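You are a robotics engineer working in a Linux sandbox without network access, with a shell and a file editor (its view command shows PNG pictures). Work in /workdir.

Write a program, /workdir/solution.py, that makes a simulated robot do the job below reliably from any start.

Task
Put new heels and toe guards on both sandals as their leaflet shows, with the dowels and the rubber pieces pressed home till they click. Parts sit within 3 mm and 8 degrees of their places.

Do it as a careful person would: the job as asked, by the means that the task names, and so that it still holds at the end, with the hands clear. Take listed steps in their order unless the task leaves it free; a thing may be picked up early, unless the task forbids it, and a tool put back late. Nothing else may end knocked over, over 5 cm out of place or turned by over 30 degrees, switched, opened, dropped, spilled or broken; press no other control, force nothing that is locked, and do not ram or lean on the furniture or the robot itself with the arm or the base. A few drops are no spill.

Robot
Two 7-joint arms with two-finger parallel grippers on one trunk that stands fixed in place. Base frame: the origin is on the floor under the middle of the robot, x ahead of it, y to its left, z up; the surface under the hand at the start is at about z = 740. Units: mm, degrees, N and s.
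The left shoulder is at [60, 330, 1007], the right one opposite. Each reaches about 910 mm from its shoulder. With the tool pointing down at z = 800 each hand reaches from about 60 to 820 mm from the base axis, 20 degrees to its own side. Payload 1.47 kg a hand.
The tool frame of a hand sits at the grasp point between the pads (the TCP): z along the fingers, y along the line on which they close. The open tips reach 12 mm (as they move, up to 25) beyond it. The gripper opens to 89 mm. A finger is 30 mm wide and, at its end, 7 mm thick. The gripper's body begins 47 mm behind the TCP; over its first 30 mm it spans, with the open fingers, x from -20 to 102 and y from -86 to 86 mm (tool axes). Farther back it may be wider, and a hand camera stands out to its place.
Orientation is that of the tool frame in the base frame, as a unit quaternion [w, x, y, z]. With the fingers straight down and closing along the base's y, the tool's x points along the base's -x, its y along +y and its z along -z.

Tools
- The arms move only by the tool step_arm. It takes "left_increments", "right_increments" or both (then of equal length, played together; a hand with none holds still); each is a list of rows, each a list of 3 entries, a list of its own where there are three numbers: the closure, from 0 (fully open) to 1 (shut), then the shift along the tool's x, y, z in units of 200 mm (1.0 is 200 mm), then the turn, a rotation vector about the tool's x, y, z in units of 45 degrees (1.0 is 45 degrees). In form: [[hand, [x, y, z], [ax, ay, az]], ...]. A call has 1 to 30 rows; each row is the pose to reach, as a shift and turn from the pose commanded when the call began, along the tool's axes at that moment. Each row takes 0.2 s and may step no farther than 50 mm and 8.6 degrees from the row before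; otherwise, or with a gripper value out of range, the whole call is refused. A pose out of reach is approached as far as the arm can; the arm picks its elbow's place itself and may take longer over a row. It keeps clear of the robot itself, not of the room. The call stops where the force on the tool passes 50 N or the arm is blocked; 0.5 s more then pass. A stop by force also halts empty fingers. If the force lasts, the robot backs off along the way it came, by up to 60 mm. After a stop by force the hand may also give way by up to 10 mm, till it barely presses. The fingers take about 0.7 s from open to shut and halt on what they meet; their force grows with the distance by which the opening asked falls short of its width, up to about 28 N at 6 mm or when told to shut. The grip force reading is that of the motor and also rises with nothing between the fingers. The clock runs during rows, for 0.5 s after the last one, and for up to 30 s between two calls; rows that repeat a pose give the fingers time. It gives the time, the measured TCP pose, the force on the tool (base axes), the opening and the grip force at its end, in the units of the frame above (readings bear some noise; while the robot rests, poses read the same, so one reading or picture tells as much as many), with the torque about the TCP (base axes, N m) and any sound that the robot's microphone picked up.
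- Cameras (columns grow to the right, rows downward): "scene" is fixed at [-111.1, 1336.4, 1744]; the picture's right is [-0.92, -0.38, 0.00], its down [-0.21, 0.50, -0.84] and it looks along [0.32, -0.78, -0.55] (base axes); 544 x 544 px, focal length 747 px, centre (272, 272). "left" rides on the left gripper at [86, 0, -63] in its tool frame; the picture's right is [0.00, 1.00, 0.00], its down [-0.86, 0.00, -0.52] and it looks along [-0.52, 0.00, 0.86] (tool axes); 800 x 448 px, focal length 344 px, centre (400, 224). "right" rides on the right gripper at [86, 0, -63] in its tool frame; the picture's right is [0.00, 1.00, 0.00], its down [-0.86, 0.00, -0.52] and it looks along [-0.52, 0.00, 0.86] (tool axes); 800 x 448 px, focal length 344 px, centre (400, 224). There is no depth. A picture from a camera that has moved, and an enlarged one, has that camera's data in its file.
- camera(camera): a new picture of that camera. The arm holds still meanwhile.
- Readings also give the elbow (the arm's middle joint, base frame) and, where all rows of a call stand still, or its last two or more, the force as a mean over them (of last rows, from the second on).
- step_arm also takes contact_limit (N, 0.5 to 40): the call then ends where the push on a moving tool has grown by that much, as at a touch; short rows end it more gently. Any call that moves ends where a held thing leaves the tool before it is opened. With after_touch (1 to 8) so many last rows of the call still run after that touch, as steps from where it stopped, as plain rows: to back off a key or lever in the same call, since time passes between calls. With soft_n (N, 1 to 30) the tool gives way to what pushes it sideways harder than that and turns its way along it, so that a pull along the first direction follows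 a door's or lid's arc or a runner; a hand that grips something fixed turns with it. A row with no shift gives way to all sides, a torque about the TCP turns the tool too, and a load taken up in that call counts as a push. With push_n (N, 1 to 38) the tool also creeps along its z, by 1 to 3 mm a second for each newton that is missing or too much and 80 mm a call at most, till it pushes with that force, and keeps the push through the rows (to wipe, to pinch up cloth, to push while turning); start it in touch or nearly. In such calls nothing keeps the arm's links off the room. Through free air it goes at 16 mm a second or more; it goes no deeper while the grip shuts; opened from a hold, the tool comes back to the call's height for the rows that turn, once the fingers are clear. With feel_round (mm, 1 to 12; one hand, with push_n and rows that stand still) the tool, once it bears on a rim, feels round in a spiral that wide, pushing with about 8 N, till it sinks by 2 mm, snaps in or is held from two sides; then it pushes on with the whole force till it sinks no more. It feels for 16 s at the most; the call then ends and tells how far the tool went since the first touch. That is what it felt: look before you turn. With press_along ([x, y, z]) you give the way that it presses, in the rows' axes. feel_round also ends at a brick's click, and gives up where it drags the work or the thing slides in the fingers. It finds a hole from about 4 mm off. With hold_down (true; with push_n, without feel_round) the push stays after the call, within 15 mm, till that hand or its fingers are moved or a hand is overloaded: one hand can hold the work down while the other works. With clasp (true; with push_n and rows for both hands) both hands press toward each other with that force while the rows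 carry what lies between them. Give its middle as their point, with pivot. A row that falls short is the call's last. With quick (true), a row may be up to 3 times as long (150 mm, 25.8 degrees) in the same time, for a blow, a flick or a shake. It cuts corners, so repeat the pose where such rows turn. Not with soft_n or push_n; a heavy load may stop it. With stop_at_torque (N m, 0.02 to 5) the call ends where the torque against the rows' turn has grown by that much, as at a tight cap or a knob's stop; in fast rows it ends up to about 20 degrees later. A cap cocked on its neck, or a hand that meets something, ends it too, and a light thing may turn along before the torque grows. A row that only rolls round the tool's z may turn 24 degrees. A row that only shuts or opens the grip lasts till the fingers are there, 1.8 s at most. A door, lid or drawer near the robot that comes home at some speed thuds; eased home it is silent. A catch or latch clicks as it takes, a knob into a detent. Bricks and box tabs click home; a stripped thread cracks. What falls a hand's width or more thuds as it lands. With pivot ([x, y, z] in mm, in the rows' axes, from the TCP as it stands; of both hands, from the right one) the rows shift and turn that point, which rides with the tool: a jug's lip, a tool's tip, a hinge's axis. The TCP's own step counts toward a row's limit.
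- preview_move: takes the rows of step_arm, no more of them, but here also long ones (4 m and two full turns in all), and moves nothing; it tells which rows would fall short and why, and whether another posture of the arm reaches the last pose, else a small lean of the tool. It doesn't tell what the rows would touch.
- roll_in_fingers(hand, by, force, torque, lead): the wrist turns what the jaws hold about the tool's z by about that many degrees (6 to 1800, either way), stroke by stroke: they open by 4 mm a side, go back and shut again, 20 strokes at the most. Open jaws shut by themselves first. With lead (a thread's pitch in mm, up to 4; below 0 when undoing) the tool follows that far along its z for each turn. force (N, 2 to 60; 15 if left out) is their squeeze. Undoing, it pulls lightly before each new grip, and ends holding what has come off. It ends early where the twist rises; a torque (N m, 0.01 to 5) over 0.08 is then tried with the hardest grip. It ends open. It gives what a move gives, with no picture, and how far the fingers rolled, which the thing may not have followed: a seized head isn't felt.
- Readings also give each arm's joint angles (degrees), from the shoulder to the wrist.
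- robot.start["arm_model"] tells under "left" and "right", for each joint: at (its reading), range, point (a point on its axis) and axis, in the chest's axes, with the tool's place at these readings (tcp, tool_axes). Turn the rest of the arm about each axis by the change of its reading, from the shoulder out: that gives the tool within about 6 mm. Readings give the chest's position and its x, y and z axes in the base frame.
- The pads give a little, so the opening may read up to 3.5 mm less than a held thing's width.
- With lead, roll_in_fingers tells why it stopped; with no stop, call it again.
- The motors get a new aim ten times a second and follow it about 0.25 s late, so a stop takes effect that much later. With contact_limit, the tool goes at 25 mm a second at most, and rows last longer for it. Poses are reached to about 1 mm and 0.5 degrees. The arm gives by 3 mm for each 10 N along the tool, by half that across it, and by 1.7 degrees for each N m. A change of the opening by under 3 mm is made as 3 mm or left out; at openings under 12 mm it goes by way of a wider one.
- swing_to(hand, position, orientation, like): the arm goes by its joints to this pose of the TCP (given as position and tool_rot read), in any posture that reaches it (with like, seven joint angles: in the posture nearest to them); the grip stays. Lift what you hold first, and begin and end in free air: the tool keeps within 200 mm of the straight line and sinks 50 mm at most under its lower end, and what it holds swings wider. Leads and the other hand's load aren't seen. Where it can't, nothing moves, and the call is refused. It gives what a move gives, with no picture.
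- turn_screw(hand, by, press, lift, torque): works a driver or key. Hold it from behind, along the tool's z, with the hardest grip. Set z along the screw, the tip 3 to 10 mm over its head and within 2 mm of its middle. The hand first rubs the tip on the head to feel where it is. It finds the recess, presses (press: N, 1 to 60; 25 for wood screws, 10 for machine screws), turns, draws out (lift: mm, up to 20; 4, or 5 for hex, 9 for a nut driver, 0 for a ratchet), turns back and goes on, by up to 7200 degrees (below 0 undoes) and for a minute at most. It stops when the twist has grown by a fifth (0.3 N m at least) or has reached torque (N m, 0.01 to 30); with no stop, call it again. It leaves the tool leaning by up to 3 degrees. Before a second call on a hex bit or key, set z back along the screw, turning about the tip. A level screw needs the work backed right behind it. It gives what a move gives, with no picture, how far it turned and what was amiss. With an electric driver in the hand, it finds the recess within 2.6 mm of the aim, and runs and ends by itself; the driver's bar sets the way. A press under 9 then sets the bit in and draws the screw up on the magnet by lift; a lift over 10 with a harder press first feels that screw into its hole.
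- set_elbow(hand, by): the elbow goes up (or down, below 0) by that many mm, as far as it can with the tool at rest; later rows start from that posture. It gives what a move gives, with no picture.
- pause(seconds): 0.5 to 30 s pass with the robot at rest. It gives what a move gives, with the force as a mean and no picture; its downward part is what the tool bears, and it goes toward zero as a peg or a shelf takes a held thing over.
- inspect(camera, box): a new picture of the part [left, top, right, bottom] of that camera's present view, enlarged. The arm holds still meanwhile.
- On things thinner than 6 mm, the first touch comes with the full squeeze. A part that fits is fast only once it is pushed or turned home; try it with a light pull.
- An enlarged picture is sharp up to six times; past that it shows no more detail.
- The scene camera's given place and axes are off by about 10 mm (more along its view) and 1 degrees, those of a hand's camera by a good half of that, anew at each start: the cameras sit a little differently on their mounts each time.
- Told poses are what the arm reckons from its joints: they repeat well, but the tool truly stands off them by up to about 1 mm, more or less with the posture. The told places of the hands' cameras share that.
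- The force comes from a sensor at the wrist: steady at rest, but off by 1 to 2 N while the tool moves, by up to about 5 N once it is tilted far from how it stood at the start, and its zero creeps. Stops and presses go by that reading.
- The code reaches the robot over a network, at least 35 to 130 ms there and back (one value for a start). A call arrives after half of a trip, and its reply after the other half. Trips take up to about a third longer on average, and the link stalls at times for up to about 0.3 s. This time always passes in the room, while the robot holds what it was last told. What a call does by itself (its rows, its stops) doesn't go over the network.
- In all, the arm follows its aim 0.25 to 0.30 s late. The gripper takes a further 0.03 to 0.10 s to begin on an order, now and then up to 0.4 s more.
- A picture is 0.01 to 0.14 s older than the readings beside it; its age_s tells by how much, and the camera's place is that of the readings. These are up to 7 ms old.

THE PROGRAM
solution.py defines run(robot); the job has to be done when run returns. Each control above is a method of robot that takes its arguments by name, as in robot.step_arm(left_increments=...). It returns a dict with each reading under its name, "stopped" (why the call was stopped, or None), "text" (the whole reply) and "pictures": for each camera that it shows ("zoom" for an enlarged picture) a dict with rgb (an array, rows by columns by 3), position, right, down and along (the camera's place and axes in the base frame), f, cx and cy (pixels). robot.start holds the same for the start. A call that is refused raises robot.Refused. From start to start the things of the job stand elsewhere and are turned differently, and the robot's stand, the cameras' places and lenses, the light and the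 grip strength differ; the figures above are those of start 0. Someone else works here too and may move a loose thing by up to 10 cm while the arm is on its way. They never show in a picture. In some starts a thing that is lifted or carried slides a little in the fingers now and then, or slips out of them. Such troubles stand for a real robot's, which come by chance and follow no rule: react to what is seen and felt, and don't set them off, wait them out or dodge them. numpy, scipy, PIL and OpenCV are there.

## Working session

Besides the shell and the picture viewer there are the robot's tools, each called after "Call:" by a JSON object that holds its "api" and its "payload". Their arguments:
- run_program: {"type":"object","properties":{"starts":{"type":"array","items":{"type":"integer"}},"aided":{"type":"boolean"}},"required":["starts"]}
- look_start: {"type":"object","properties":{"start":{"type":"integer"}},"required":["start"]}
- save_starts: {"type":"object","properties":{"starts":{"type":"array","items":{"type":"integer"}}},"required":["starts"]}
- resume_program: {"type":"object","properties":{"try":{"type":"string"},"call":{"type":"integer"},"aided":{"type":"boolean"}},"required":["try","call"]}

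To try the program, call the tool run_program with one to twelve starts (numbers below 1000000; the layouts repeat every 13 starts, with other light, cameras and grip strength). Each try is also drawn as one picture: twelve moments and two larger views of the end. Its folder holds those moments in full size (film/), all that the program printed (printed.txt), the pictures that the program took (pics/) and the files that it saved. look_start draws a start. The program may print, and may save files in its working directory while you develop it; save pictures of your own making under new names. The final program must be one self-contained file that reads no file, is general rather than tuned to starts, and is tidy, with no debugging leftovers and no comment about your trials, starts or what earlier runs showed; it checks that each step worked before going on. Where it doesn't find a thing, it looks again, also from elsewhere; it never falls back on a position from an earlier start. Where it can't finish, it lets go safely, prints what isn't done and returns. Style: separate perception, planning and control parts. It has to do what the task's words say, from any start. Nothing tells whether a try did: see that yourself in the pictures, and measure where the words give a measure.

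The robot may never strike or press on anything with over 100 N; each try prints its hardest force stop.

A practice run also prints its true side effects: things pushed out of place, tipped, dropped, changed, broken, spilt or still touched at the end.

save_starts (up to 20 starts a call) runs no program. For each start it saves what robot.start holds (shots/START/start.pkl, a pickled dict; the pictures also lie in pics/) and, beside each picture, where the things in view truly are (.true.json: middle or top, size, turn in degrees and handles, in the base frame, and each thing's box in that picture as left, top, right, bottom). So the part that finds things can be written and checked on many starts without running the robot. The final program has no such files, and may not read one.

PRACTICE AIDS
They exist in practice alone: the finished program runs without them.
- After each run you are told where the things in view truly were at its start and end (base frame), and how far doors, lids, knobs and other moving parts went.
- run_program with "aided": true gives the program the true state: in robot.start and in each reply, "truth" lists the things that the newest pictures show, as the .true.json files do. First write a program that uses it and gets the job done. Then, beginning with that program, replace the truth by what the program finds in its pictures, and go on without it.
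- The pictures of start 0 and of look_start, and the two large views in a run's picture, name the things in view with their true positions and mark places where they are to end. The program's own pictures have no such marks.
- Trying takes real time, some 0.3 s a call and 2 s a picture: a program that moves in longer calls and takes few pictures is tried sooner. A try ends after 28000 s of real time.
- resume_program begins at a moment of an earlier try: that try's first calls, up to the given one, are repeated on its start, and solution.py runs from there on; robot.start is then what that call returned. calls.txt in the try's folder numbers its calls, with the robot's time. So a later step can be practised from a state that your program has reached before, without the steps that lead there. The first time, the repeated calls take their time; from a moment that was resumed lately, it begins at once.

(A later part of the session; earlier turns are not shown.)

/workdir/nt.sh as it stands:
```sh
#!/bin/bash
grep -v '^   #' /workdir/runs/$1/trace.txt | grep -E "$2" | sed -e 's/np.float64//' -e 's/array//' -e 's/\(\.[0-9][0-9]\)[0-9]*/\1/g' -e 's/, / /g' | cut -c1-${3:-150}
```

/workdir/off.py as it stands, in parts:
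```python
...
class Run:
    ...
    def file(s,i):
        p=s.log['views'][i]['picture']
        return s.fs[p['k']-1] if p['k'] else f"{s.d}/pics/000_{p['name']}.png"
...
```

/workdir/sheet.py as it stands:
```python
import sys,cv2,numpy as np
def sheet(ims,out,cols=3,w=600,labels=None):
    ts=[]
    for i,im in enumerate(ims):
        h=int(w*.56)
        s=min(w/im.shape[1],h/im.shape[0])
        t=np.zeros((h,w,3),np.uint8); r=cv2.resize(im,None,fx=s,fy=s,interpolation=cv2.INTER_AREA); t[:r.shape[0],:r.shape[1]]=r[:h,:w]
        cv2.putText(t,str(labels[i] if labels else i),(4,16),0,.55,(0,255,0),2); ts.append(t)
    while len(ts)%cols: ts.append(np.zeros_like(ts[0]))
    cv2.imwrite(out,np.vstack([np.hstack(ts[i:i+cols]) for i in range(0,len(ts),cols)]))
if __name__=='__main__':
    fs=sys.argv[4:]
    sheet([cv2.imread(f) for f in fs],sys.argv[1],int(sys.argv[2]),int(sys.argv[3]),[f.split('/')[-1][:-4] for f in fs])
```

```bash
cd /workdir && ./nt.sh 032_start7 'DROP|TROUBLE|PLAN|DRAG|EXAMINE|TRUE|INSPECT|END|PRESS|ENTER|CHECKPOINT|HANDOVER|LAY|UNSURE' 190
```

```text
CHECKPOINT 43
PLAN dowel left [333.92 -25.33 773.15] ((88.22) ([0. 0. 0.])) 10.0 0.0 False
DROP dowel [429.9 121.9 941.4]
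TROUBLE Slipped('it left the fingers')
CHECKPOINT 53
INSPECT dowel [-0.13 -0.01 -0.03 -0.13 0.51 0.0] 0.4
EXAMINE dowel [435.85 173.89 748.48] [435.5 171.34 755.15] tilt 89.98 0.72 False False
  TRUE [([5.0 131.0 14.0] [435.0 171.0 754.0] 92)]
PLAN dowel left [435.5 171.34 755.15] ((-92.96) ([-6.03e-30 -2.38e-29  0.00e+00])) 10.0 4.57 True
HANDOVER left ((-96.27) ([ 17.61 -42.86   0.        ])) (np.float64(111.66) array([-28.35 -36.64   0.        ])) 10.0 1.7
ENTER dowel 7.47 4.77 6.4
END True -1.33 11.7
INSPECT dowel [-0.1 0.33 0.0 1.86 0.37 0.0] 0.82
CHECKPOINT 112
PLAN dowel right [335.28 19.71 773.15] ((88.23) ([0. 0. 0.])) 10.0 0.0 False
ENTER dowel 10.82 4.82 8.7
END True -0.68 11.0
INSPECT dowel [-0.18 0.02 0.07 -1.25 0.58 -0.01] 0.82
CHECKPOINT 137
PLAN dowel left [336.67 64.69 773.15] ((88.23) ([0. 0. 0.])) 10.0 0.0 False
DROP dowel [429.5 0.9 939.8]
TROUBLE Slipped('it left the fingers')
CHECKPOINT 150
INSPECT dowel [0.14 0.03 -0.04 -2.8 6.32 -0.09] 0.55
EXAMINE dowel [444.31 -10.1 825.91] [443.42 -10.01 820.19] tilt 90.0 0.76 False False
  TRUE [([13.0 -50.0 81.0] [443.0 -10.0 821.0] 87)]
PLAN dowel left [443.42 -10.01 820.19] ((167.01) ([-3.68e-33 -3.51e-32  0.00e+00])) 10.0 5.4 True
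HANDOVER left ((89.77) ([-0.42 45.37  0.        ])) (np.float64(165.13) array([-43.92 -11.40   0.        ])) 10.0 1.51
ENTER dowel 8.32 4.52 7.0
END True -0.78 10.4
INSPECT dowel [-0.28 0.05 0.2 0.0 0.1 -0.0] 0.74
CHECKPOINT 212
PLAN dowel left [337.96 109.59 773.15] ((88.24) ([0. 0. 0.])) 10.0 0.0 False
DROP dowel [430.1 -21.1 940.0]
TROUBLE Slipped('it left the fingers')
CHECKPOINT 222
INSPECT dowel [0.42 -0.11 -0.04 -1.77 -3.5 -0.0] 0.36
EXAMINE dowel [326.42 -101.9 757.3] [322.16 -109.26 745.16] tilt 89.99 0.55 False False
  TRUE [([-108.0 -149.0 5.0] [322.0 -109.0 745.0] 90)]
EXAMINE dowel [353.62 -25.9 755.74] [351.49 -15.73 767.18] tilt 89.94 0.48 False False
  TRUE []
EXAMINE dowel [326.48 -117.61 748.25] [321.25 -112.27 746.5] tilt 86.58 0.61 False False
  TRUE [([-108.0 -149.0 5.0] [322.0 -109.0 745.0] 90)]
EXAMINE dowel [326.51 -46.37 750.37] [331.56 -42.22 756.29] tilt 51.92 0.43 True False
  TRUE []
EXAMINE dowel [450.15 75.48 829.42] [457.07 67.52 863.82] tilt 16.32 0.4 False False
  TRUE [([0.0 49.0 91.0] [430.0 89.0 831.0] 1) ([0.0 70.0 91.0] [430.0 110.0 831.0] 178)]
EXAMINE dowel [354.88 98.25 758.67] [357.88 113.96 779.0] tilt 28.22 0.55 False False
  TRUE []
EXAMINE dowel [462.07 -38.98 832.72] [467.6 -30.36 840.74] tilt 15.97 0.34 False False
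  TRUE []
EXAMINE dowel [441.56 -15.76 831.18] [428.1 -3.09 832.42] tilt 14.45 0.63 False True
  TRUE [([-0.0 -49.0 91.0] [430.0 -9.0 831.0] 1)]
EXAMINE dowel [419.59 21.14 829.29] [424.11 -3.95 832.45] tilt 18.42 0.56 False True
  TRUE [([-0.0 -49.0 91.0] [430.0 -9.0 831.0] 1)]
EXAMINE dowel [312.86 -113.57 736.77] [320.9 -111.91 741.97] tilt 89.99 0.69 True False
  TRUE [([-108.0 -149.0 5.0] [322.0 -109.0 745.0] 90)]
EXAMINE dowel [415.14 -55.39 825.58] [436.11 -51.49 819.75] tilt 89.99 0.34 False False
  TRUE []
EXAMINE dowel [424.13 102.2 829.33] [430.38 103.16 836.52] tilt 30.21 0.68 False False
  TRUE [([0.0 49.0 91.0] [430.0 89.0 831.0] 1) ([0.0 70.0 91.0] [430.0 110.0 831.0] 178)]
PLAN dowel left [430.38 103.16 836.52] ((-89.58) ([-1.28e-16  3.50e+01  0.00e+00])) 10.0 6.97 True
ENTER dowel 4.06 4.06 2.1
END False -3.64 2.3
UNSURE -0.25 10.37 -2.65
ENTER dowel 3.58 3.58 0.0
END False -3.02 3.0
UNSURE -0.04 -0.36 -3.32
INSPECT dowel [-0.09 0.62 0.15 2.99 1.44 -0.02] 0.39
PRESS [430.13 -31.0 883.43 127.28 -127.28 -0.0]
END False -6.63 0.0
TROUBLE Trouble('the dowel is -6.6 mm off its height')
CHECKPOINT 338
EXAMINE dowel [321.36 -109.31 743.61] [321.6 -109.01 747.93] tilt 83.94 0.73 False False
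  TRUE [([-108.0 -149.0 5.0] [322.0 -109.0 745.0] 90)]
PLAN dowel right [321.6 -109.01 747.93] ((-72.22) ([-1.74e-24 -2.12e-24  0.00e+00])) 10.0 3.15 True
HANDOVER right ((-89.99) ([ 0.31 45.28   0.        ])) (np.float64(179.80) array([45.28  0.46  0.        ])) 10.0 1.6
ENTER dowel 10.59 6.99 7.8
END True 1.69 11.6
INSPECT dowel [-0.12 -0.52 -0.02 -3.37 0.75 -0.02] 0.74
```

```bash
cd /workdir && ./nt.sh 032_start0 'DROP|TROUBLE|PLAN|DRAG|EXAMINE|TRUE|HANDOVER|LAY|UNSURE|SIGHT' 190 | grep -v 'TRUE \[\]' | head -90
```

```text
PLAN dowel left [247.52 -45.72 773.45] ((73.09) ([0. 0. 0.])) 10.0 0.0 False
SIGHT dowel [247.16 -45.31 745.45 0.0 0.0 73.09] 0.79
PLAN dowel left [260.6 -2.67 773.45] ((73.09) ([0. 0. 0.])) 10.0 0.0 False
SIGHT dowel [260.11 -2.95 745.45 0.0 0.0 73.09] 0.81
DROP dowel [379.0 49.1 940.8]
TROUBLE Slipped('it left the fingers')
EXAMINE dowel [268.46 -46.58 750.42] [266.26 -40.52 766.56] tilt 90.0 0.51 False False
EXAMINE dowel [293.66 193.46 761.64] [290.36 199.56 750.08] tilt 76.08 0.47 False False
EXAMINE dowel [392.1 17.32 826.14] [378.46 27.88 817.34] tilt 89.93 0.47 False False
EXAMINE dowel [364.96 18.12 815.03] [363.68 21.56 784.19] tilt 34.72 0.64 False False
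DRAG dowel left [363.68 21.56 784.19] ((75.0) ([8.48 8.48 0.        ])) [-34.0 11.85 0.0] 6.0 2.78
EXAMINE dowel [356.72 26.91 759.34] [374.47 26.35 755.45] tilt 90.0 0.86 True False
  TRUE [([-5.0 37.0 15.0] [375.0 27.0 755.0] 90)]
EXAMINE dowel [388.33 17.36 828.42] [406.72 30.78 839.6] tilt 10.61 0.38 False False
EXAMINE dowel [364.44 28.91 825.89] [378.94 52.15 837.61] tilt 21.66 0.43 False False
  TRUE [([0.0 71.0 91.0] [380.0 61.0 831.0] 1)]
EXAMINE dowel [284.95 -29.02 765.6] [266.3 -40.6 766.89] tilt 90.0 0.46 False False
EXAMINE dowel [290.99 97.18 760.15] [285.99 82.8 777.94] tilt 0.0 0.74 True True
  TRUE [([-92.0 95.0 33.0] [287.0 84.0 773.0] 0)]
EXAMINE dowel [303.92 70.8 753.6] [299.97 68.26 767.45] tilt 90.0 0.53 False False
  TRUE [([-92.0 95.0 33.0] [287.0 84.0 773.0] 0)]
EXAMINE dowel [385.8 303.34 751.56] [399.28 307.55 728.77] tilt 89.8 0.52 True False
EXAMINE dowel [365.6 8.33 837.37] [371.67 1.01 822.74] tilt 47.7 0.34 False False
EXAMINE dowel [296.62 12.24 758.44] [278.44 -0.81 767.46] tilt 89.99 0.37 False False
  TRUE [([-106.0 52.0 33.0] [274.0 41.0 773.0] 0)]
EXAMINE dowel [293.61 46.31 762.47] [289.74 40.17 797.56] tilt 6.58 0.41 False False
  TRUE [([-93.0 94.0 32.0] [287.0 84.0 773.0] 0) ([-106.0 51.0 32.0] [274.0 41.0 773.0] 0)]
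EXAMINE dowel [293.24 32.23 758.26] [273.94 41.05 778.96] tilt 0.0 0.61 True True
  TRUE [([-106.0 51.0 32.0] [274.0 41.0 773.0] 0)]
EXAMINE dowel [277.48 -45.4 762.08] [267.24 -38.92 766.93] tilt 90.0 0.52 False False
EXAMINE dowel [413.19 32.54 832.79] [407.91 48.23 857.23] tilt 32.47 0.36 False False
EXAMINE dowel [403.63 199.69 761.89] [396.95 204.55 752.73] tilt 90.0 0.39 False False
EXAMINE dowel [329.92 94.16 774.2] [303.9 77.4 781.53] tilt 0.0 0.44 False False
EXAMINE dowel [292.69 -52.12 776.12] [271.48 -36.4 775.61] tilt 66.39 0.36 False False
EXAMINE dowel [368.01 -77.21 850.13] [373.1 -66.72 831.8] tilt 46.53 0.48 False False
PLAN dowel left [273.39 39.94 773.45] ((73.08) ([0. 0. 0.])) 10.0 0.0 False
SIGHT dowel [273.43 40.43 745.45 0.0 0.0 73.08] 0.8
PLAN dowel left [286.49 82.99 773.45] ((73.08) ([0. 0. 0.])) 10.0 0.0 False
SIGHT dowel [286.14 83.82 745.45 0.0 0.0 73.08] 0.79
EXAMINE dowel [399.18 -87.89 825.14] [408.15 -82.85 840.09] tilt 30.9 0.43 False False
  TRUE [([0.0 -49.0 91.0] [380.0 -59.0 831.0] 0)]
EXAMINE dowel [275.34 -44.15 758.32] [266.79 -38.92 766.93] tilt 90.0 0.48 False False
EXAMINE dowel [392.67 17.58 819.63] [384.22 43.47 842.46] tilt 0.0 0.4 False False
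  TRUE [([-0.0 49.0 90.0] [380.0 39.0 831.0] 0)]
EXAMINE dowel [300.06 69.78 755.63] [299.5 69.56 766.79] tilt 89.99 0.61 False False
EXAMINE dowel [355.9 28.41 753.24] [375.38 27.01 755.55] tilt 90.0 0.62 True False
  TRUE [([-5.0 37.0 14.0] [375.0 27.0 755.0] 90)]
EXAMINE dowel [279.36 6.7 760.71] [276.5 -7.7 766.22] tilt 90.0 0.32 False False
EXAMINE dowel [292.37 100.59 749.73] [294.14 92.51 774.41] tilt 35.24 0.45 False False
EXAMINE dowel [418.13 -42.39 834.85] [404.84 -48.15 835.95] tilt 89.99 0.44 False False
EXAMINE dowel [284.63 -19.06 761.11] [267.02 -38.76 766.33] tilt 90.0 0.49 False False
EXAMINE dowel [410.45 25.12 831.37] [407.55 33.17 826.33] tilt 89.99 0.43 False False
  TRUE [([-0.0 49.0 90.0] [380.0 39.0 831.0] 0)]
EXAMINE dowel [415.09 -85.0 836.31] [429.17 -68.83 849.1] tilt 90.0 0.41 False False
EXAMINE dowel [434.83 81.23 829.03] [431.53 72.24 824.41] tilt 33.4 0.43 True False
EXAMINE dowel [391.49 -70.5 827.23] [390.27 -68.25 822.71] tilt 34.69 0.47 False False
  TRUE [([0.0 -49.0 91.0] [380.0 -59.0 831.0] 0)]
EXAMINE dowel [386.03 -51.12 833.72] [385.36 -65.96 841.3] tilt 23.61 0.46 False False
  TRUE [([0.0 -49.0 91.0] [380.0 -59.0 831.0] 0)]
EXAMINE dowel [399.06 79.52 819.09] [396.13 58.95 846.75] tilt 22.91 0.42 False False
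  TRUE [([0.0 71.0 91.0] [380.0 61.0 831.0] 1)]
EXAMINE dowel [307.14 51.36 762.48] [298.92 68.49 766.62] tilt 89.99 0.51 False False
EXAMINE dowel [328.9 93.08 775.15] [299.84 68.5 745.47] tilt 89.96 0.6 True False
PLAN dowel left [299.5 69.56 766.79] ((73.27) ([1.56e-15 7.00e+00 0.00e+00])) 10.0 6.69 True
SIGHT dowel [307.84 96.52 766.79 81.59 60.4 -81.6] 0.45
TROUBLE Trouble('the fingers shut to 0.0 mm not to 10.0')
EXAMINE dowel [231.69 -32.25 749.75] [233.95 -30.34 765.75] tilt 87.12 0.47 False False
EXAMINE dowel [265.75 78.46 756.98] [266.73 78.33 766.86] tilt 90.0 0.5 False False
EXAMINE dowel [355.71 27.65 757.22] [374.6 26.28 755.45] tilt 90.0 0.75 True False
  TRUE [([-5.0 37.0 15.0] [375.0 27.0 755.0] 90)]
EXAMINE dowel [269.4 -45.33 752.82] [246.54 -60.65 755.81] tilt 0.0 0.44 True False
EXAMINE dowel [287.3 6.66 757.84] [286.26 26.43 767.25] tilt 90.0 0.39 False False
EXAMINE dowel [303.1 70.82 753.91] [301.37 71.18 773.69] tilt 76.06 0.36 False False
EXAMINE dowel [292.56 31.81 758.88] [283.67 8.23 778.37] tilt 64.52 0.39 False False
EXAMINE dowel [363.27 8.54 835.35] [354.27 22.6 868.72] tilt 42.01 0.38 False False
  TRUE [([0.0 49.0 91.0] [380.0 39.0 831.0] 0)]
EXAMINE dowel [286.81 -37.21 769.57] [265.98 -40.02 767.14] tilt 90.0 0.49 False False
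EXAMINE dowel [393.57 17.59 819.0] [374.78 3.43 821.04] tilt 22.2 0.36 False False
  TRUE [([-0.0 49.0 90.0] [380.0 39.0 831.0] 0)]
EXAMINE dowel [293.31 100.44 756.45] [289.29 96.68 748.68] tilt 42.51 0.5 True False
EXAMINE dowel [403.18 203.64 760.98] [397.2 205.34 753.24] tilt 89.99 0.4 False False
EXAMINE dowel [306.11 53.16 759.83] [293.84 55.11 785.22] tilt 89.99 0.37 False False
EXAMINE dowel [332.65 91.7 780.43] [309.75 71.17 764.74] tilt 89.86 0.39 False False
EXAMINE dowel [279.23 102.29 754.89] [267.44 79.12 766.16] tilt 90.0 0.66 False False
PLAN dowel right [267.44 79.12 766.16] ((-16.78) ([2.98e-05 2.61e-21 0.00e+00])) 56.0 10.99 True
SIGHT dowel [257.14 52.34 766.12 -56.31 76.64 56.31] 0.47
TROUBLE Trouble('the fingers shut to 45.1 mm not to 56.0')
EXAMINE dowel [265.51 76.73 756.7] [264.73 77.96 761.54] tilt 73.71 0.5 True False
EXAMINE dowel [361.29 26.69 759.49] [374.48 26.2 755.45] tilt 90.0 0.84 True False
  TRUE [([-5.0 37.0 15.0] [375.0 27.0 755.0] 90)]
```

```bash
cd /workdir && cat src/b_perception.py
```

```text
# =============================================================================
# Perception
# =============================================================================

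Fit = namedtuple("Fit", "pose support")
NO_FIT = Fit(np.eye(4), 0.0)


class View:
    """A picture of a hand's camera, tied to the pose of the tool."""

    def __init__(self, picture, tcp, opening, mount):
        self.rgb = np.float32(picture["rgb"])
        self.focal = float(picture["f"])
        self.centre = np.array([picture["cx"], picture["cy"]], float) - 0.5
        axes = np.array([picture["right"], picture["down"], picture["along"]], float).T
        self.tool = shift(*tcp)
        self.tool[:3, :3] = Rotation.from_matrix(axes @ MOUNT[:3, :3].T).as_matrix()
        self.opening = opening
        self.camera = self.tool @ mount
        self.screens = []
        self._field = None

    @property
    def eye(self):
        return self.camera[:3, 3]

    def project(self, points):
        rays = (np.asarray(points, float) - self.eye) @ self.camera[:3, :3]
        return self.centre + self.focal * rays[..., :2] / np.maximum(rays[..., 2:], 1.0)

    def pixel_size(self, point):
        return float(np.dot(point - self.eye, self.camera[:3, 2])) / self.focal

    def seeming_gap(self, point, other):
        """How many mm apart the two points seem to lie, at the distance of the other."""
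        return np.linalg.norm(self.project(point) - self.project(other)) * self.pixel_size(other)

    def shows(self, points, margin=3.0):
        """Which points lie in the picture and are hidden neither by the fingers nor by the screens."""
        pixels = self.project(points)
        shown = np.all((pixels > margin) & (pixels < np.array(self.rgb.shape[1::-1]) - 1 - margin), axis=-1)
        to_tool = inverse(self.tool)
        eye = carry(to_tool, self.eye)
        rays = carry(to_tool, points) - eye
        rays[np.abs(rays) < 1e-6] = 1e-6
        for bounds in finger_boxes(self.opening + 1.0):
            cuts = (np.reshape(bounds, (3, 2)) - eye[:, None]) / rays[..., None]
            enter, leave = cuts.min(-1).max(-1), cuts.max(-1).min(-1)
            shown &= ~((enter < leave) & (enter < 0.99))
        for solid in self.screens:
            shown[shown] = ~solid.hides(self.eye, points[shown])
        return shown

    def behind(self, screens):
        """The same view, with the knowledge that these solids may stand in the way."""
        view = copy(self)
        view.screens = list(screens)
        return view

    def colours(self, points):
        return sample(self.rgb, self.project(points))

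    @property
    def field(self):
        if self._field is None:
            self._field = cv2.GaussianBlur(edge_field(self.rgb), (0, 0), 1.5)
        return self._field


def sample(image, pixels):
    """The image at pixel places of any array shape."""
    pixels = np.float32(pixels)
    flat = pixels.reshape(-1, 2)
    rows = np.resize(flat, (len(flat) // 1024 + 1, 1024, 2))
    values = cv2.remap(image, rows, None, cv2.INTER_LINEAR, borderMode=cv2.BORDER_REPLICATE)
    return values.reshape(-1, *image.shape[2:])[:len(flat)].reshape(*pixels.shape[:-1], *image.shape[2:])


def edge_field(rgb):
    """Sharp edges as unit vectors of twice their angle, whatever their contrast; soft shadows drop out."""
    levels = cv2.GaussianBlur(np.log(rgb + 16.0), (0, 0), 0.9)
    slopes = [cv2.Sobel(levels, cv2.CV_32F, dx, 1 - dx, scale=0.125) for dx in (1, 0)]
    gx, gy = [slope - 0.8 * cv2.GaussianBlur(slope, (0, 0), 3.0) for slope in slopes]
    power = (gx * gx + gy * gy).sum(2)
    peak = cv2.dilate(power, np.ones((5, 5), np.uint8))
    field = np.dstack([(gx * gx - gy * gy).sum(2), (2 * gx * gy).sum(2)])
    return field / (peak + 0.012 ** 2)[..., None]


def plane_field(view, plane):
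    """The edge field of the picture as it falls on a grid of points in space."""
    pixels = view.project(plane)
    step = np.median(np.linalg.norm(np.diff(pixels, axis=0), axis=-1))
    smooth = cv2.GaussianBlur(view.rgb, (0, 0), 0.4 * step) if step > 1.3 else view.rgb
    return edge_field(sample(smooth, pixels)) * view.shows(plane)[..., None]


def scan_plane(view, shape, z, area, yaws, cell=1.0):
    """How well the shape's upper face, level at height z, matches at each place of the area and each yaw.

    The area is (x0, x1, y0, y1). Returns the scores [yaw, y, x] with the x and y of the grid.
    """
    points = np.vstack([p for p, _, normal in shape.lines if normal[2] > 0])[:, :2]
    directions = np.vstack([d for _, d, normal in shape.lines if normal[2] > 0])
    border = int(np.linalg.norm(points, axis=1).max() / cell) + 3
    xs = np.arange(area[0] - border * cell, area[1] + border * cell, cell)
    ys = np.arange(area[2] - border * cell, area[3] + border * cell, cell)
    field = cv2.GaussianBlur(plane_field(view, grid(xs, ys, z)), (0, 0), 1.0)
    size = [fft.next_fast_len(n) for n in field.shape[:2]]
    spectrum = fft.fft2(np.complex64(field[..., 0] + 1j * field[..., 1]), size)
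    scores = []
    for yaw in yaws:
        spin = np.exp(1j * np.radians(yaw))
        spots = (points[:, 0] + 1j * points[:, 1]) * spin / cell
        kernel = np.zeros(size, np.complex64)
        np.add.at(kernel, (np.rint(spots.imag).astype(int), np.rint(spots.real).astype(int)),
                  -((directions[:, 0] + 1j * directions[:, 1]) * spin) ** 2 / len(points))
        match = fft.ifft2(spectrum * np.conj(fft.fft2(kernel))).real
        scores.append(match[border:len(ys) - border, border:len(xs) - border])
    return np.array(scores), xs[border:-border], ys[border:-border]


def best_matches(scores, xs, ys, yaws, count, apart):
    """The highest peaks of a scan as (x, y, yaw, score)."""
    best = scores.max(0)
    window = 2 * int(apart / (xs[1] - xs[0])) + 1
    rows, columns = np.nonzero((best == ndimage.maximum_filter(best, window)) & (best > 0.05))
    order = np.argsort(-best[rows, columns])[:count]
    return [(xs[j], ys[i], yaws[scores[:, i, j].argmax()], best[i, j]) for i, j in zip(rows[order], columns[order])]


def match_poses(view, shape, poses):
    """How well the shape's edges match at each of many poses, all of which show it from much the same side."""
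    poses = np.array(poses)
    points, directions = shape.edges(carry(inverse(poses[len(poses) // 2]), view.eye))
    turns = poses[:, :3, :3].transpose(0, 2, 1)
    world = points @ turns + poses[:, None, :3, 3]
    pixels = view.project(world)
    dx, dy = np.moveaxis(view.project(world + 0.1 * directions @ turns) - pixels, -1, 0)
    field = sample(view.field, pixels)
    agreement = (field[..., 0] * (dy * dy - dx * dx) - field[..., 1] * 2 * dx * dy) / (dx * dx + dy * dy + 1e-12)
    return (agreement * view.shows(world)).mean(1)


def edge_offsets(view, pixels, normals, reach, spread):
    """For each pixel, how far along its normal the likeliest edge lies, and how sure that is."""
    steps = np.arange(-np.ceil(reach) - 2, np.ceil(reach) + 2.1, 0.5)
    tangents = normals[:, ::-1] * (1, -1)
    line = pixels[:, None] + steps[:, None] * normals[:, None]
    profile = sum(sample(view.rgb, line + side * tangents[:, None]) for side in (-1.5, -0.5, 0.5, 1.5)) / 4
    slope = 2 * ndimage.gaussian_filter1d(profile, 1.6, axis=1, order=1)
    contrast = np.linalg.norm(slope, axis=2)
    strength = contrast / (ndimage.uniform_filter1d(profile.mean(2), 7, axis=1) + 25.0)
    middle = contrast[:, 1:-1]
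    peaks = (middle >= contrast[:, :-2]) & (middle > contrast[:, 2:])
    bend = np.minimum(contrast[:, :-2] - 2 * middle + contrast[:, 2:], -1e-6)
    places = steps[1:-1] + 0.25 * np.clip((contrast[:, :-2] - contrast[:, 2:]) / bend, -1, 1)
    strength = strength[:, 1:-1]
    sureness = peaks * strength ** 2 / (strength ** 2 + 0.02 ** 2) * np.exp(-0.5 * (places / spread) ** 2)
    rows, choice = np.arange(len(pixels)), (sureness * strength ** 0.3).argmax(1)
    return places[rows, choice], sureness[rows, choice]


def visible_edges(view, shape, pose):
    """The shape's edge points that show in the view (own axes), their pixels and their normals there."""
    points, directions = shape.edges(carry(inverse(pose), view.eye))
    world = carry(pose, points)
    shown = view.shows(world)
    pixels = view.project(world[shown])
    tangents = view.project(carry(pose, points[shown] + 0.1 * directions[shown])) - pixels
    normals = tangents[:, ::-1] * (1, -1) / (np.linalg.norm(tangents, axis=1, keepdims=True) + 1e-9)
    return points[shown], pixels, normals, shown.mean()


def fit_shape(views, shape, pose, freedom, reach=3.0, axes=None):
    """Moves the shape onto the edges of one view or of several.

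    freedom tells how far it is likely to be off along and about each of the axes, which are its own if none
    are given. The support is the share of its edges that the pictures bear out.
    """
    def moved(by):
        return axes @ offset(by) @ within

    views = views if isinstance(views, list) else [views]
    axes = pose if axes is None else axes
    within = inverse(axes) @ pose
    freedom = np.asarray(freedom, float)
    free = np.nonzero(freedom)[0]
    change = np.zeros(6)
    for progress in (0.0, 0.2, 0.4, 0.6, 0.8, 1.0, 1.0, 1.0):
        normal, pull, supports = np.diag(freedom[free] ** -2.0), -change[free] / freedom[free] ** 2, []
        for view in views:
            size = view.pixel_size(carry(pose, shape.middle))
            points, pixels, normals, share = visible_edges(view, shape, moved(change))
            if size <= 0 or share < 0.3:
                continue
            finest = max(0.25 / size, 0.8)
            spread = finest ** progress * max(reach / size, finest) ** (1 - progress)
            places, sureness = edge_offsets(view, pixels, normals, 2 * spread, spread)
            supports.append(sureness.mean() * min(1.0, share / 0.6))
            nudged = [view.project(carry(moved(change + 0.01 * np.eye(6)[k]), points)) for k in free]
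            slopes = np.stack([((other - pixels) * normals).sum(1) / 0.01 for other in nudged], 1)
            weights = sureness / (1.5 * spread) ** 2
            normal += slopes.T @ (weights[:, None] * slopes)
            pull += slopes.T @ (weights * places)
        if not supports:
            return Fit(pose, 0.0)
        change[free] += np.linalg.solve(normal, pull)
    return Fit(moved(change), float(np.mean(supports)))


def edge_weight(views, kind, pose):
    """Of two fits with like support, the one that accounts for more edges is the better.

    A rubber piece that turns its underside to the camera has to show its holes.
    """
    facing = [view for view in views if angle_between(pose[:3, 2], place_of(pose) - view.eye) < 60.0]
    holes = [fit_shape(view, BLIND_HOLES[kind.name], pose, (0.7, 0.7, 0, 0, 0, 0), reach=1.0)
             for view in facing if kind in RUBBER_KINDS]
    blank = holes and all(fit.support < 0.7 for fit in holes)
    return (0.85 if blank else 1.0) * sum(len(visible_edges(view, kind.shape, pose)[0]) for view in views) ** 0.4


def find_stand(view, table_z):
    """The stand's pose from the two heel seats, which lie side by side; None if they do not show."""
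    z = table_z + SEAT_HEIGHT
    yaws = np.arange(-40, 41, 4.0)
    scores, xs, ys = scan_plane(view, SEAT, z, (150, 750, -400, 400), yaws, cell=1.25)
    for k, yaw in enumerate(yaws):
        loose = ndimage.maximum_filter(scores[k], 5)
        across = np.array([np.cos(np.radians(yaw)), -np.sin(np.radians(yaw))]) * SANDAL_Y[0] / 1.25
        scores[k] = np.minimum(*[ndimage.shift(loose, side * across, order=1) for side in (1, -1)])
    for x, y, yaw, _ in best_matches(scores, xs, ys, yaws, 3, 20.0):
        fit = fit_shape(view, HOLES, shift(x, y, z) @ turn(z=yaw), (4, 4, 6, 0, 0, 3), reach=3.0)
        if fit.support > 0.5:
            return fit.pose
    return None


def find_holes(view, stand, leeway):
    """The pixels of those heel holes that show clearly, by their numbers."""
    yaws = [yaw_of(stand)]
    sight = place_of(stand) - view.eye
    matches = []
    for scale in np.arange(0.86, 1.15, 0.02):
        x, y, z = view.eye + scale * sight
        scan = scan_plane(view, HOLES, z, (x - leeway, x + leeway, y - leeway, y + leeway), yaws)
        matches += [(score, x, y, z) for x, y, _, score in best_matches(*scan, yaws, 1, leeway)]
    if not matches:
        return {}
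    row = fit_shape(view, HOLES, placed_at(stand, max(matches)[1:]), (3, 3, 6, 2, 0, 2), reach=2.5).pose
    found = {}
    for number, place in enumerate(HOLE_PLACES):
        hole = fit_shape(view, HOLE, row @ shift(*place), (1, 1, 0, 0, 0, 0), reach=0.8)
        if hole.support > 0.65 and view.shows(carry(hole.pose, HOLE.corners)).all():
            found[number] = view.project(place_of(hole.pose))
    return found if len(found) >= 3 else {}


def calibrate(sightings, stand):
    """The camera's true mount and the stand's pose that best explain the holes seen from many sides.

    Returns them with the remaining misfit in mm.
    """
    def unpack(values):
        return MOUNT @ offset(values[:6]), stand @ shift(*values[6:9]) @ turn(z=values[9])

    def misfits(values):
        mount, pose = unpack(values)
        errors = []
        for view, holes in sightings:
            view.camera = view.tool @ mount
            for number, pixel in holes.items():
                point = carry(pose, HOLE_PLACES[number])
                errors.extend((view.project(point) - pixel) * view.pixel_size(point))
        return np.r_[errors, 0.25 * values / (8, 8, 12, 0.8, 0.8, 0.8, 15, 15, 15, 5)]

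    result = least_squares(misfits, np.zeros(10), loss="soft_l1", f_scale=0.3)
    return (*unpack(result.x), float(np.sqrt(np.mean(misfits(result.x)[:-10] ** 2))))


def find_leaflet(views, stand):
    """The middle of the foot of the leaflet, which leans behind the stand."""
    poses = [stand @ shift(x, y, -SEAT_HEIGHT) @ turn(z=yaw)
             for x in range(210, 312, 4) for y in range(-120, 121, 4) for yaw in (-4, -2, 0, 2, 4)]
    return poses[int(np.argmax(sum(match_poses(view, LEAFLET, poses) for view in views)))]


def is_blue(colours):
    return colours[..., 2] > 1.15 * colours[..., 0] + 10


def find_tape(view, stand):
    """The y, on the stand's axes, of the blue tape beyond which someone else works; None if there is none."""
    ys = np.arange(150.0, 400.0, 2.0)
    points = carry(stand, grid(np.arange(-150.0, 200.0, 10.0), ys, -SEAT_HEIGHT))
    blue = (is_blue(view.colours(points)) & view.shows(points)).mean(1) > 0.5
    return float(np.median(ys[blue])) if blue.any() else None


def tint_of(view, kind, pose):
    """The colour of a part against what lies round it."""
    corners = kind.shape.corners
    rim, directions = along_line(corners[corners[:, 2] == kind.height], 3.0)
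    spokes, outward = rim - rim.mean(0), np.cross(directions, (0, 0, 1))
    outward *= np.sign((outward * spokes).sum(1, keepdims=True))
    inside = carry(pose, rim.mean(0) + 0.8 * spokes)
    around = at_height(carry(pose, rim + 18.0 * outward)[:, :2], carry(pose, corners)[:, 2].min())
    inside, around = view.colours(inside[view.shows(inside)]), view.colours(around[view.shows(around)])
    around = around[~is_blue(around)]
    if min(len(inside), len(around)) < 5:
        return np.full(3, np.inf)
    red, green, blue = np.log((np.median(inside, 0) + 8) / (np.median(around, 0) + 8))
    return np.array([red - green, green - blue, (red + green + blue) / 3])


def has_colour(view, kind, pose):
    tint = tint_of(view, kind, pose)
    odds = {other.name: np.linalg.norm((tint - other.tint) / (0.1, 0.12, 0.45)) for other in FLAT_KINDS + (kind,)}
    return odds[kind.name] < 3.5 and odds[kind.name] == min(odds.values())


def best_fit(view, shape, poses, freedom, reach):
    return max((fit_shape(view, shape, pose, freedom, reach) for pose in poses), key=lambda fit: fit.support)


def refit_loose(view, kind, pose):
    """The fit of a part that lies on the table near the pose; shadows along its rim may mislead a single try."""
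    starts = [shift(x, y) @ pose for x, y in ((0, 0), (2, 0), (-2, 0), (0, 2), (0, -2))]
    return best_fit(view, kind.shape, starts, (3, 3, 0, 0, 0, 5), reach=2.0)


def fit_either_way(view, kind, pose):
    """The fit of a part on the table near the pose; it lies upside down if that explains the edges better."""
    upright = refit_loose(view, kind, pose)
    flipped = refit_loose(view, kind, turned_over(kind, upright.pose))
    weights = [fit.support * edge_weight([view], kind, fit.pose) for fit in (upright, flipped)]
    return flipped if weights[1] > 1.03 * weights[0] else upright


def find_loose(view, kind, table_z, area, screens):
    """Fits of the parts of this kind that lie right side up in the area, the best first."""
    yaws = np.arange(0.0, 180.0, 2.5) if kind is RACK else np.arange(0.0, 360.0, 7.5)
    scan = scan_plane(view, kind.shape, table_z + kind.height, area, yaws, cell=1.25)
    view = view.behind(screens)
    fits = []
    for x, y, yaw, _ in best_matches(*scan, yaws, 8, 12.0):
        fit = fit_shape(view, kind.shape, shift(x, y, table_z) @ turn(z=yaw), (3, 3, 0, 0, 0, 5), reach=2.5)
        if fit.support > 0.45 and has_colour(view, kind, fit.pose):
            fits.append(refit_loose(view, kind, fit.pose))
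    fits = sorted((fit for fit in fits if fit.support > 0.7), key=lambda fit: -fit.support)
    return [fit for k, fit in enumerate(fits) if all(gap(fit.pose, other.pose) > 25 for other in fits[:k])]


def fit_standing_dowel(view, pose, hidden, leeway):
    """The fit of a dowel whose foot is hidden in a hole at the pose and whose top may lean by so many mm."""
    shape, lean = dowel_shape(hidden), np.degrees(leeway / DOWEL_LENGTH)
    poses = [pose @ turn(x, y) for x, y in product(np.linspace(-lean, lean, 9), repeat=2)]
    start = poses[int(match_poses(view, shape, poses).argmax())]
    return fit_shape(view, shape, start, (0.5, 0.5, 0.5, 2, 2, 0), reach=1.0)


def find_dowels(view, rack):
    """For each slot of the rack, the fit of a dowel that stands in it."""
    return [fit_standing_dowel(view, slot, RACK.height - RACK_FLOOR, 3.0) for slot in slots_of(rack)]


def fit_held(view, kind, held):
    """The pose, in the tool's axes, of the part in the fingers; it may have slid, or even turned, between the pads."""
    def best_slide(angle, spread):
        turned = pads @ turn(y=angle) @ inverse(pads) @ held
        slides = np.array(list(product(np.arange(-spread, spread + 0.1, 1.5), np.arange(-9.0, 10.6, 1.5))))
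        poses = [hand @ shift(x, 0, z) @ turned for x, z in slides]
        return poses[int(np.argmax(match_poses(view, kind.shape, poses) - np.abs(slides) @ (0.003, 0.006)))]

    width = np.ptp(carry(held, kind.shape.corners)[:, 1])
    squash = min(view.opening / width, 1.0) if kind in RUBBER_KINDS else 1.0
    hand = view.tool @ np.diag([1.0, squash, 1.0, 1.0])
    if kind is DOWEL:  # the pads hide its sides
        view = copy(view)
        view.opening -= 2.5
    pads = shift(z=finger_reach(view.opening) - 5.0)
    spin = 0 if kind is DOWEL else 3
    options = [(0.0, fit_shape(view, kind.shape, hand @ held, (1.5, 1.5, 0.5, 1, 1, spin), reach=2.5)),
               (0.06, fit_shape(view, kind.shape, best_slide(0.0, 21.0), (1.5, 1.5, 1.5, 1, 1, spin), reach=1.5))]
    if max(fit.support for _, fit in options) < 0.8:
        options += [(0.08 + 0.005 * abs(angle),
                     fit_shape(view, kind.shape, best_slide(angle, 12.0), (2, 2, 2, 3, 3, spin), reach=1.5))
                    for angle in range(-28, 29, 4) if angle]
    note("INHAND", [round(fit.support, 2) for _, fit in options])
    fit = max(options, key=lambda option: option[1].support - option[0])[1]
    return Fit(inverse(hand) @ fit.pose, fit.support)


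def fit_hole(view, site):
    """The pose of a dowel in the heel hole that lies near the site."""
    mouth = shift(z=-DOWEL.site[1])
    fit = fit_shape(view, HOLE, site @ mouth, (2, 2, 0, 0, 0, 0), reach=2.0)
    return Fit(fit.pose @ inverse(mouth), fit.support)


def fit_pins(view, site):
    poses = [site @ shift(x, y) for x, y in product(np.arange(-5.0, 5.1), repeat=2)]
    start = poses[int(match_poses(view, PINS, poses).argmax())]
    return fit_shape(view, PINS, start, (2, 2, 0, 0, 0, 1.5), reach=1.0)


def fit_on_site(view, kind, site):
    """The fit of a part that should sit at the site, but may stand proud of it."""
    if kind is DOWEL:
        return fit_standing_dowel(view, site, kind.entry, 5.0)
    poses = [site @ shift(x, y, z) @ turn(z=yaw) for z in np.arange(0.0, kind.entry + 0.1, 2.0)
             for x, y, yaw in product((-1.5, 0, 1.5), (-1.5, 0, 1.5), (-4, 0, 4))]
    starts = [site, poses[int(match_poses(view, kind.shape, poses).argmax())]]
    return best_fit(view, kind.shape, starts, (2, 2, 1.5, 2, 2, 4), reach=2.0)


def top_of(dowel):
    return carry(dowel, (0, 0, DOWEL_LENGTH))


# ----- a part that has fallen may lie any way up

CELL, TILE, SPAN = 2.5, 8, 17  # mm to a cell; cells from its middle to the rim of a tile and of an outline


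@lru_cache(maxsize=None)
def outline_bank(shape):
    """The shape's edges as they show from all sides: how it is turned in the camera's axes, and the patterns."""
    if shape is DOWEL.shape:
        sides = [turn(x=angle) for angle in (10, 20, 30, 42, 55, 70, 90)]
    else:
        rings = [(angle, int(round(18 * np.sin(np.radians(angle)))) or 1) for angle in range(0, 181, 18)]
        sides = [turn(x=angle) @ turn(z=k * 360 / count) for angle, count in rings for k in range(count)]
    turns, rows, columns, values = [], [], [], []
    for side in sides:
        pose = shift(z=250.0) @ side @ shift(*-shape.middle)
        points, directions = [part[::2] for part in shape.edges(place_of(inverse(pose)))]
        rays = carry(pose, [points, points + 0.1 * directions])
        here, there = 250.0 * (rays[..., 0] + 1j * rays[..., 1]) / rays[..., 2]
        for angle in np.arange(0.0, 360.0, 12.0):
            spin = np.exp(1j * np.radians(angle))
            spots = here * spin / CELL + SPAN * (1 + 1j)
            pattern = -np.exp(2j * np.angle((there - here) * spin)) / (len(points) + 12)
            cells = np.int32(np.rint(spots.imag) * (2 * SPAN + 1) + np.rint(spots.real))
            columns += [cells, cells + (2 * SPAN + 1) ** 2]
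            values += [pattern.real, pattern.imag]
            rows.append(np.full(2 * len(cells), len(turns)))
            turns.append(turn(z=angle) @ side)
    entries = np.float32(np.concatenate(values)), (np.concatenate(rows), np.concatenate(columns))
    return np.array(turns), sparse.csr_matrix(entries, (len(turns), 2 * (2 * SPAN + 1) ** 2))


def likeness(view, kind, table_points):
    """A picture of how far each pixel may belong to a part of this kind, in light or shade."""
    shown = table_points[view.shows(table_points)]
    table = np.median(view.colours(shown) if len(shown) > 20 else view.rgb.reshape(-1, 3), 0)
    red, green, blue = np.moveaxis(np.log((cv2.GaussianBlur(view.rgb, (0, 0), 1.0) + 8) / (table + 8)), -1, 0)
    light = (red + green + blue) / 3 - kind.tint[2]
    warmth = np.clip(-0.1 * light, 0.0, 0.1)
    odds = (((red - green - kind.tint[0] - warmth) / 0.14) ** 2 + ((green - blue - kind.tint[1] - warmth) / 0.17) ** 2
            + (light / np.where(light > 0, 0.6, 1.5)) ** 2)
    return np.float32(1.0 / (1.0 + (odds / 1.8) ** 3))


def repose(kind, ups):
    """How likely a part comes to rest with these of its directions up: the lower its middle, the likelier."""
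    corners = kind.shape.corners - kind.shape.middle
    return 1.0 - 0.007 * (-(ups @ corners.T).min(-1) - corners.max(0).min())


def scan_tile(view, kind, colour, middle, count):
    """The best matches, as (score, pose), of a part that lies in any way near the middle of a tile."""
    frame = shift(*middle) @ turn(*swing(view.camera[:3, 2], middle - view.eye)) @ placed_at(view.camera, (0, 0, 0))
    ticks = np.arange(-2 * (TILE + SPAN), 2 * (TILE + SPAN) + 1) * CELL / 2
    plane = carry(frame, grid(ticks, ticks, 0.0))
    view = view.behind([])
    like = sample(colour, view.project(plane)) * view.shows(plane)
    core = cv2.GaussianBlur(like, (0, 0), 2.0 if kind is DOWEL else 4.0)[2 * SPAN:-2 * SPAN:2, 2 * SPAN:-2 * SPAN:2]
    rows, columns = np.nonzero(core > 0.45)
    if not len(rows):
        return []
    field = plane_field(view, plane) * cv2.dilate(like, np.ones((5, 5), np.uint8))[..., None]
    field = np.float32(cv2.GaussianBlur(field, (0, 0), 1.3)[::2, ::2])
    patches = np.lib.stride_tricks.sliding_window_view(field, (2 * SPAN + 1,) * 2, (0, 1))[rows, columns]
    turns, patterns = outline_bank(kind.shape)
    scores = patterns @ np.ascontiguousarray(patches.reshape(len(rows), -1).T)
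    spots, best = scores.argmax(1), scores.max(1) * repose(kind, (frame @ turns)[:, 2, :3])
    matches = []
    for _ in range(count):
        k = best.argmax()
        x, y = CELL * (columns[spots[k]] - TILE), CELL * (rows[spots[k]] - TILE)
        matches.append((best[k], frame @ shift(x, y) @ turns[k] @ shift(*-kind.shape.middle)))
        best[np.einsum("nij,ij->n", turns, turns[k]) > 2 + 2 * np.cos(np.radians(25.0))] = -1.0
    return matches


def credit(view, kind, colour, pose):
    """How well the picture bears a part out: by its edges, also those that run the rarest way, and by its colour."""
    points, pixels, normals, share = visible_edges(view, kind.shape, pose)
    if share < 0.3:
        return 0.0
    sureness = edge_offsets(view, pixels, normals, 2.0, 1.0)[1]
    weakest = linalg.eigvalsh(normals.T @ (sureness[:, None] * normals), normals.T @ normals + 0.5 * np.eye(2))[0]
    inside = carry(pose, np.vstack([kind.shape.middle + part * (points - kind.shape.middle) for part in (0.7, 0.85)]))
    hue = sample(colour, view.project(inside)).mean()
    return float(np.sqrt(max(sureness.mean() * weakest * hue, 0.0))) * min(1.0, share / 0.7)


def fit_freely(views, kind, pose, leeway, tilt=10.0):
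    """The fit of a part that may be off in every way."""
    axes = shift(*carry(pose, kind.shape.middle))
    return fit_shape(views, kind.shape, pose, (leeway, leeway, leeway, tilt, tilt, 10), min(leeway, 3.0), axes)


def fit_level(views, kind, pose):
    """The fit of a part that rests on a level top, on one of its faces or on its side."""
    axis, middle = pose[:3, 2], carry(pose, kind.shape.middle)
    on_side = abs(axis[2]) < 0.7
    level = leaned(pose, middle, axis * ((1, 1, 0) if on_side else (0, 0, 1)))
    axes = shift(*middle) @ turn(z=azimuth(axis))
    return fit_shape(views, kind.shape, level, (3, 3, 3, 10 if on_side else 0, 0, 10), 2.5, axes)


def spot_fallen(view, kind, tiles, table_points):
    """Fits of what may be a part of this kind on the tiles, however it lies; the best first."""
    colour = likeness(view, kind, table_points)
    tiles = tiles[view.shows(tiles + (0, 0, 12.0), -20.0)]
    matches = [match for tile in tiles for match in scan_tile(view, kind, colour, tile, 2)]
    matches.sort(key=lambda match: -match[0])
    poses = [fit_freely(view, kind, pose, 5.0).pose for _, pose in matches[:60]]
    return sorted((Fit(pose, credit(view, kind, colour, pose) * repose(kind, pose[2, :3])) for pose in poses),
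                  key=lambda fit: -fit.support)


def fit_fallen(views, kind, middle, table_points):
    """The fit of a part that lies in any way near the middle, from close views from two sides."""
    def judged(pose, favour=1.0):
        support = np.mean([credit(view, kind, colour, pose) for view, colour in zip(views, colours)])
        return favour * support * edge_weight(views, kind, pose), Fit(pose, support)

    colours = [likeness(view, kind, table_points) for view in views]
    found = [(0.0, Fit(shift(*middle), 0.0))]
    for view, colour in zip(views, colours):
        ray = (middle - view.eye) / np.linalg.norm(middle - view.eye)
        for _, pose in scan_tile(view, kind, colour, middle, 10):
            pose = fit_freely(view, kind, pose, 3.0).pose
            poses = [shift(*depth * ray) @ pose for depth in np.arange(-30.0, 30.1, 2.0)]
            scores = sum(match_poses(other, kind.shape, poses) for other in views if other is not view)
            found.append(judged(fit_freely(views, kind, poses[int(np.argmax(scores))], 4.0).pose))
    for _, fit in sorted(found, key=lambda item: -item[0])[:5]:
        for pose in (fit.pose, turned_over(kind, fit.pose)):
            found += [judged(fit_freely(views, kind, pose, 2.0).pose), judged(fit_level(views, kind, pose).pose, 1.06)]
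    return max(found, key=lambda item: item[0])[1]
```

```bash
cd /workdir && cat off.py vw.py t34.py; ./nt.sh 032_start3 'DROP|TROUBLE|PLAN|DRAG|HANDOVER|LAY|UNSURE|SIGHT' 190 | head -40
```

```text
"""offline helpers"""
import pickle,glob,cv2,sys,numpy as np
sys.path.insert(0,'/workdir')
import prog as P
from sheet import sheet
np.set_printoptions(precision=2,suppress=True,linewidth=200)
class Run:
    def __init__(s,d):
        s.d=d=glob.glob(f'/workdir/runs/{d}')[0]; s.log=pickle.load(open(d+'/log.pkl','rb'))
        fs=[f for f in glob.glob(d+'/pics/*.png') if not f.split('/')[-1].startswith('000')]
        fs.sort(key=lambda f:int(f.split('/')[-1].split('_')[0]))
        s.fs=fs[len(fs)-s.log['pictures']:]; s.n=len(s.log['views'])
    def file(s,i):
        p=s.log['views'][i]['picture']
        return s.fs[p['k']-1] if p['k'] else f"{s.d}/pics/000_{p['name']}.png"
    def view(s,i,mount=None):
        v=s.log['views'][i]; p=dict(v['picture'],rgb=cv2.imread(s.file(i))[...,::-1])
        w=P.View(p,v['tcp'],v['opening'],v['mount'] if mount is None else mount); w.truth=v['truth']; w.call=p['n']; w.caller=v['caller']
        return w
    def overlay(s,i,last=4,minsup=0):
        im=cv2.imread(s.file(i)); fits=[f for f in s.log['fits'] if f['view']==i and f['support']>=minsup][-last:]
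        for f in fits:
            c=(0,255,0) if f['support']>.5 else (0,0,255)
            dots(im,f['px'],c)
            if len(f['px']): cv2.putText(im,'%.2f'%f['support'],tuple(int(x) for x in f['px'].min(0)),0,.5,c,1)
        return im
def dots(im,px,c=(0,255,0)):
    for u,v in px:
        if abs(u)<5000 and abs(v)<5000: cv2.circle(im,(int(round(u*8)),int(round(v*8))),7,c,-1,cv2.LINE_AA,3)
def draw(im,view,shape,pose,c=(0,255,0)):
    w=P.carry(pose,shape.edges(P.carry(P.inverse(pose),view.eye))[0]); dots(im,view.project(w[view.shows(w)]),c)
def bgr(view): return np.ascontiguousarray(np.uint8(view.rgb[...,::-1]))
def six(p): return np.r_[P.place_of(p),P.rotation_vector(p)]
"""vw.py run [caller-substring or indices] -> sheet of overlays in /tmp/o.png"""
from off import *
r=Run(sys.argv[1])
if len(sys.argv)==2:
    for i,v in enumerate(r.log['views']): print(i,v['picture']['n'],v['picture']['name'],v['caller'][-3:-1],end=' | ')
    sys.exit()
ids=[]
for a in sys.argv[2].split(','):
    ids+= [int(a)] if a.lstrip('-').isdigit() else [i for i,v in enumerate(r.log['views']) if a in v['caller']]
last=int(sys.argv[3]) if len(sys.argv)>3 else 3
cols=int(sys.argv[4]) if len(sys.argv)>4 else 2
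ims=[r.overlay(i%r.n,last) if last else cv2.imread(r.file(i%r.n)) for i in ids]
sheet(ims,'/tmp/o.png',min(cols,len(ims)),800 if cols<=2 else 1600//cols,[str(i) for i in ids])
from off import *
from prog import *
import types
P.note=lambda *a:None
def thaw(run,n=None):
    st=pickle.load(open('/workdir/shots/%d/start.pkl'%(int(run.split('start')[1])%13),'rb'))
    r=Run(run); g=dict(vars(P)); src=open('devtail.py').read()
    exec(src[src.index('def _thaw'):src.index('def checkpoint')],g)
    cps=r.log['checkpoints']; 
    return r,{k:g['_thaw'](cps[k],types.SimpleNamespace(start=st),dict(st),{}) for k in cps if n is None or k==n}
if __name__=='__main__':
    r,js=thaw(sys.argv[1])
    for k,j in js.items():
        b=j.bench
        bad=[p for p in b.loose if p.kind is not RACK and not b.is_ready(p)]
        if bad: print(k,[(p.kind.name,six(inverse(b.stand)@p.pose).round().tolist()) for p in bad])
def show(b,arms,part):
    import time
    t=time.time(); plan=plan_rescue(b,arms,part)
    if plan:
        tool=part.pose@inverse(plan.held); print(plan.arm.side,yaw_and_lean(tool),plan.width,plan.opening,plan.cost,six(plan.held),upright_hold(part.kind,plan.held) is not None,end=' ')
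    else: print(None,end=' ')
    print('%.0fs'%(time.time()-t))
PLAN dowel left [315.53 -57.6 772.78] ((134.00) ([0. 0. 0.])) 10.0 0.0 False
SIGHT dowel [315.53 -57.75 744.78 0.0 0.0 89.0] 0.79
DROP dowel [380.2 71.4 940.5]
TROUBLE Slipped('it left the fingers')
PLAN dowel left [425.53 130.26 744.78] ((-125.36) ([ 5.37e-16 -7.00e+00  0.00e+00])) 10.0 12.45 True
SIGHT dowel [442.58 152.99 744.86 94.8 48.35 -94.81] 0.72
LAY [450.29 194.52 750.92 -74.26 73.99 66.0]
PLAN dowel left [443.97 222.91 744.79] ((89.08) ([-6.13e-31  1.60e-29  0.00e+00])) 10.0 3.62 True
SIGHT dowel [444.16 251.05 744.84 69.82 68.92 -69.84] 0.87
HANDOVER left ((90.00) ([-6.17e-03  4.50e+01  0.00e+00])) (np.float64(105.00) array([-11.65   -43.46   0.        ])) 10.0 1.45
PLAN dowel right [316.53 -12.79 772.78] ((88.96) ([0. 0. 0.])) 10.0 0.0 False
SIGHT dowel [315.78 -11.96 744.78 0.0 0.0 88.97] 0.82
DROP dowel [379.1 50.4 941.1]
TROUBLE Slipped('it left the fingers')
DRAG dowel block left [344.98 32.43 754.78] ((0.0) ([0. 0. 0.])) [-23.99 0.49 0.0] 6.0 8.99
PLAN dowel left [345.03 32.39 754.78] ((-92.53) ([-1.46e-33  2.80e-31  0.00e+00])) 10.0 8.22 True
SIGHT dowel [346.75 60.53 754.74 71.43 67.87 -71.43] 0.79
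HANDOVER left ((95.12) ([12.94 47.82  0.        ])) (np.float64(-95.28) array([-13.08  47.78   0.        ])) 10.0 0.99
PLAN dowel left [294.97 32.11 772.78] ((87.67) ([0. 0. 0.])) 10.0 0.0 False
SIGHT dowel [294.93 32.32 744.78 0.0 0.0 87.68] 0.81
DROP dowel [380.8 -46.2 937.9]
TROUBLE Slipped('it left the fingers')
PLAN dowel left [388.3 -23.52 754.78] ((77.69) ([ 4.08e-36 -1.86e-36  0.00e+00])) 10.0 6.46 True
SIGHT dowel [382.88 -50.58 754.77 -60.61 74.41 60.61] 0.67
HANDOVER left ((99.59) ([20.10 56.06  0.        ])) (np.float64(-99.42) array([-19.94  56.12   0.        ])) 10.0 1.22
PLAN dowel left [296.8 77.15 772.78] ((87.66) ([0. 0. 0.])) 10.0 0.0 False
SIGHT dowel [296.65 77.39 744.78 0.0 0.0 87.67] 0.81
DROP dowel [383.9 -71.3 941.8]
TROUBLE Slipped('it left the fingers')
PLAN dowel left [275.01 -45.66 766.14] ((-3.60) ([-4.90e-02 -1.57e-18  0.00e+00])) 56.0 10.81 True
SIGHT dowel [275.3 -16.68 766.11 71.71 67.63 -71.77] 0.51
TROUBLE Trouble('the fingers shut to 45.5 mm not to 56.0')
TROUBLE NotToBeHad('no dowel is to be seen where a hand can take it')
TROUBLE NotToBeHad('no dowel is to be seen where a hand can take it')
PLAN dowel left [275.42 -45.72 765.6] ((86.46) ([ 1.98e-26 -4.68e-26  0.00e+00])) 10.0 5.64 True
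SIGHT dowel [274.11 -74.02 764.7 -65.69 69.28 67.88] 0.55
TROUBLE Trouble('the fingers shut to 0.0 mm not to 10.0')
PLAN dowel left [282.15 67.39 766.29] ((-93.18) ([ 3.39e-17 -7.00e+00  0.00e+00])) 10.0 6.64 True
SIGHT dowel [283.84 97.29 766.31 71.44 67.86 -71.44] 0.48
TROUBLE Trouble('the fingers shut to 0.0 mm not to 10.0')
```

```bash
cd /workdir && cat > t40.py <<'E'
from off import *
r=Run(sys.argv[1])
ids=[i for i,v in enumerate(r.log['views']) if 'examine' in v['caller']]
a=[int(x) for x in sys.argv[2].split(',')]
ims=[]
for k in a:
    for i in ids[2*k:2*k+2]: ims.append(cv2.imread(r.file(i)))
sheet(ims,'/tmp/o.png',2,800,[str(k) for k in a for _ in (0,1)])
E
python3 t40.py 032_start0 3,4
```

```text
(no output)
```

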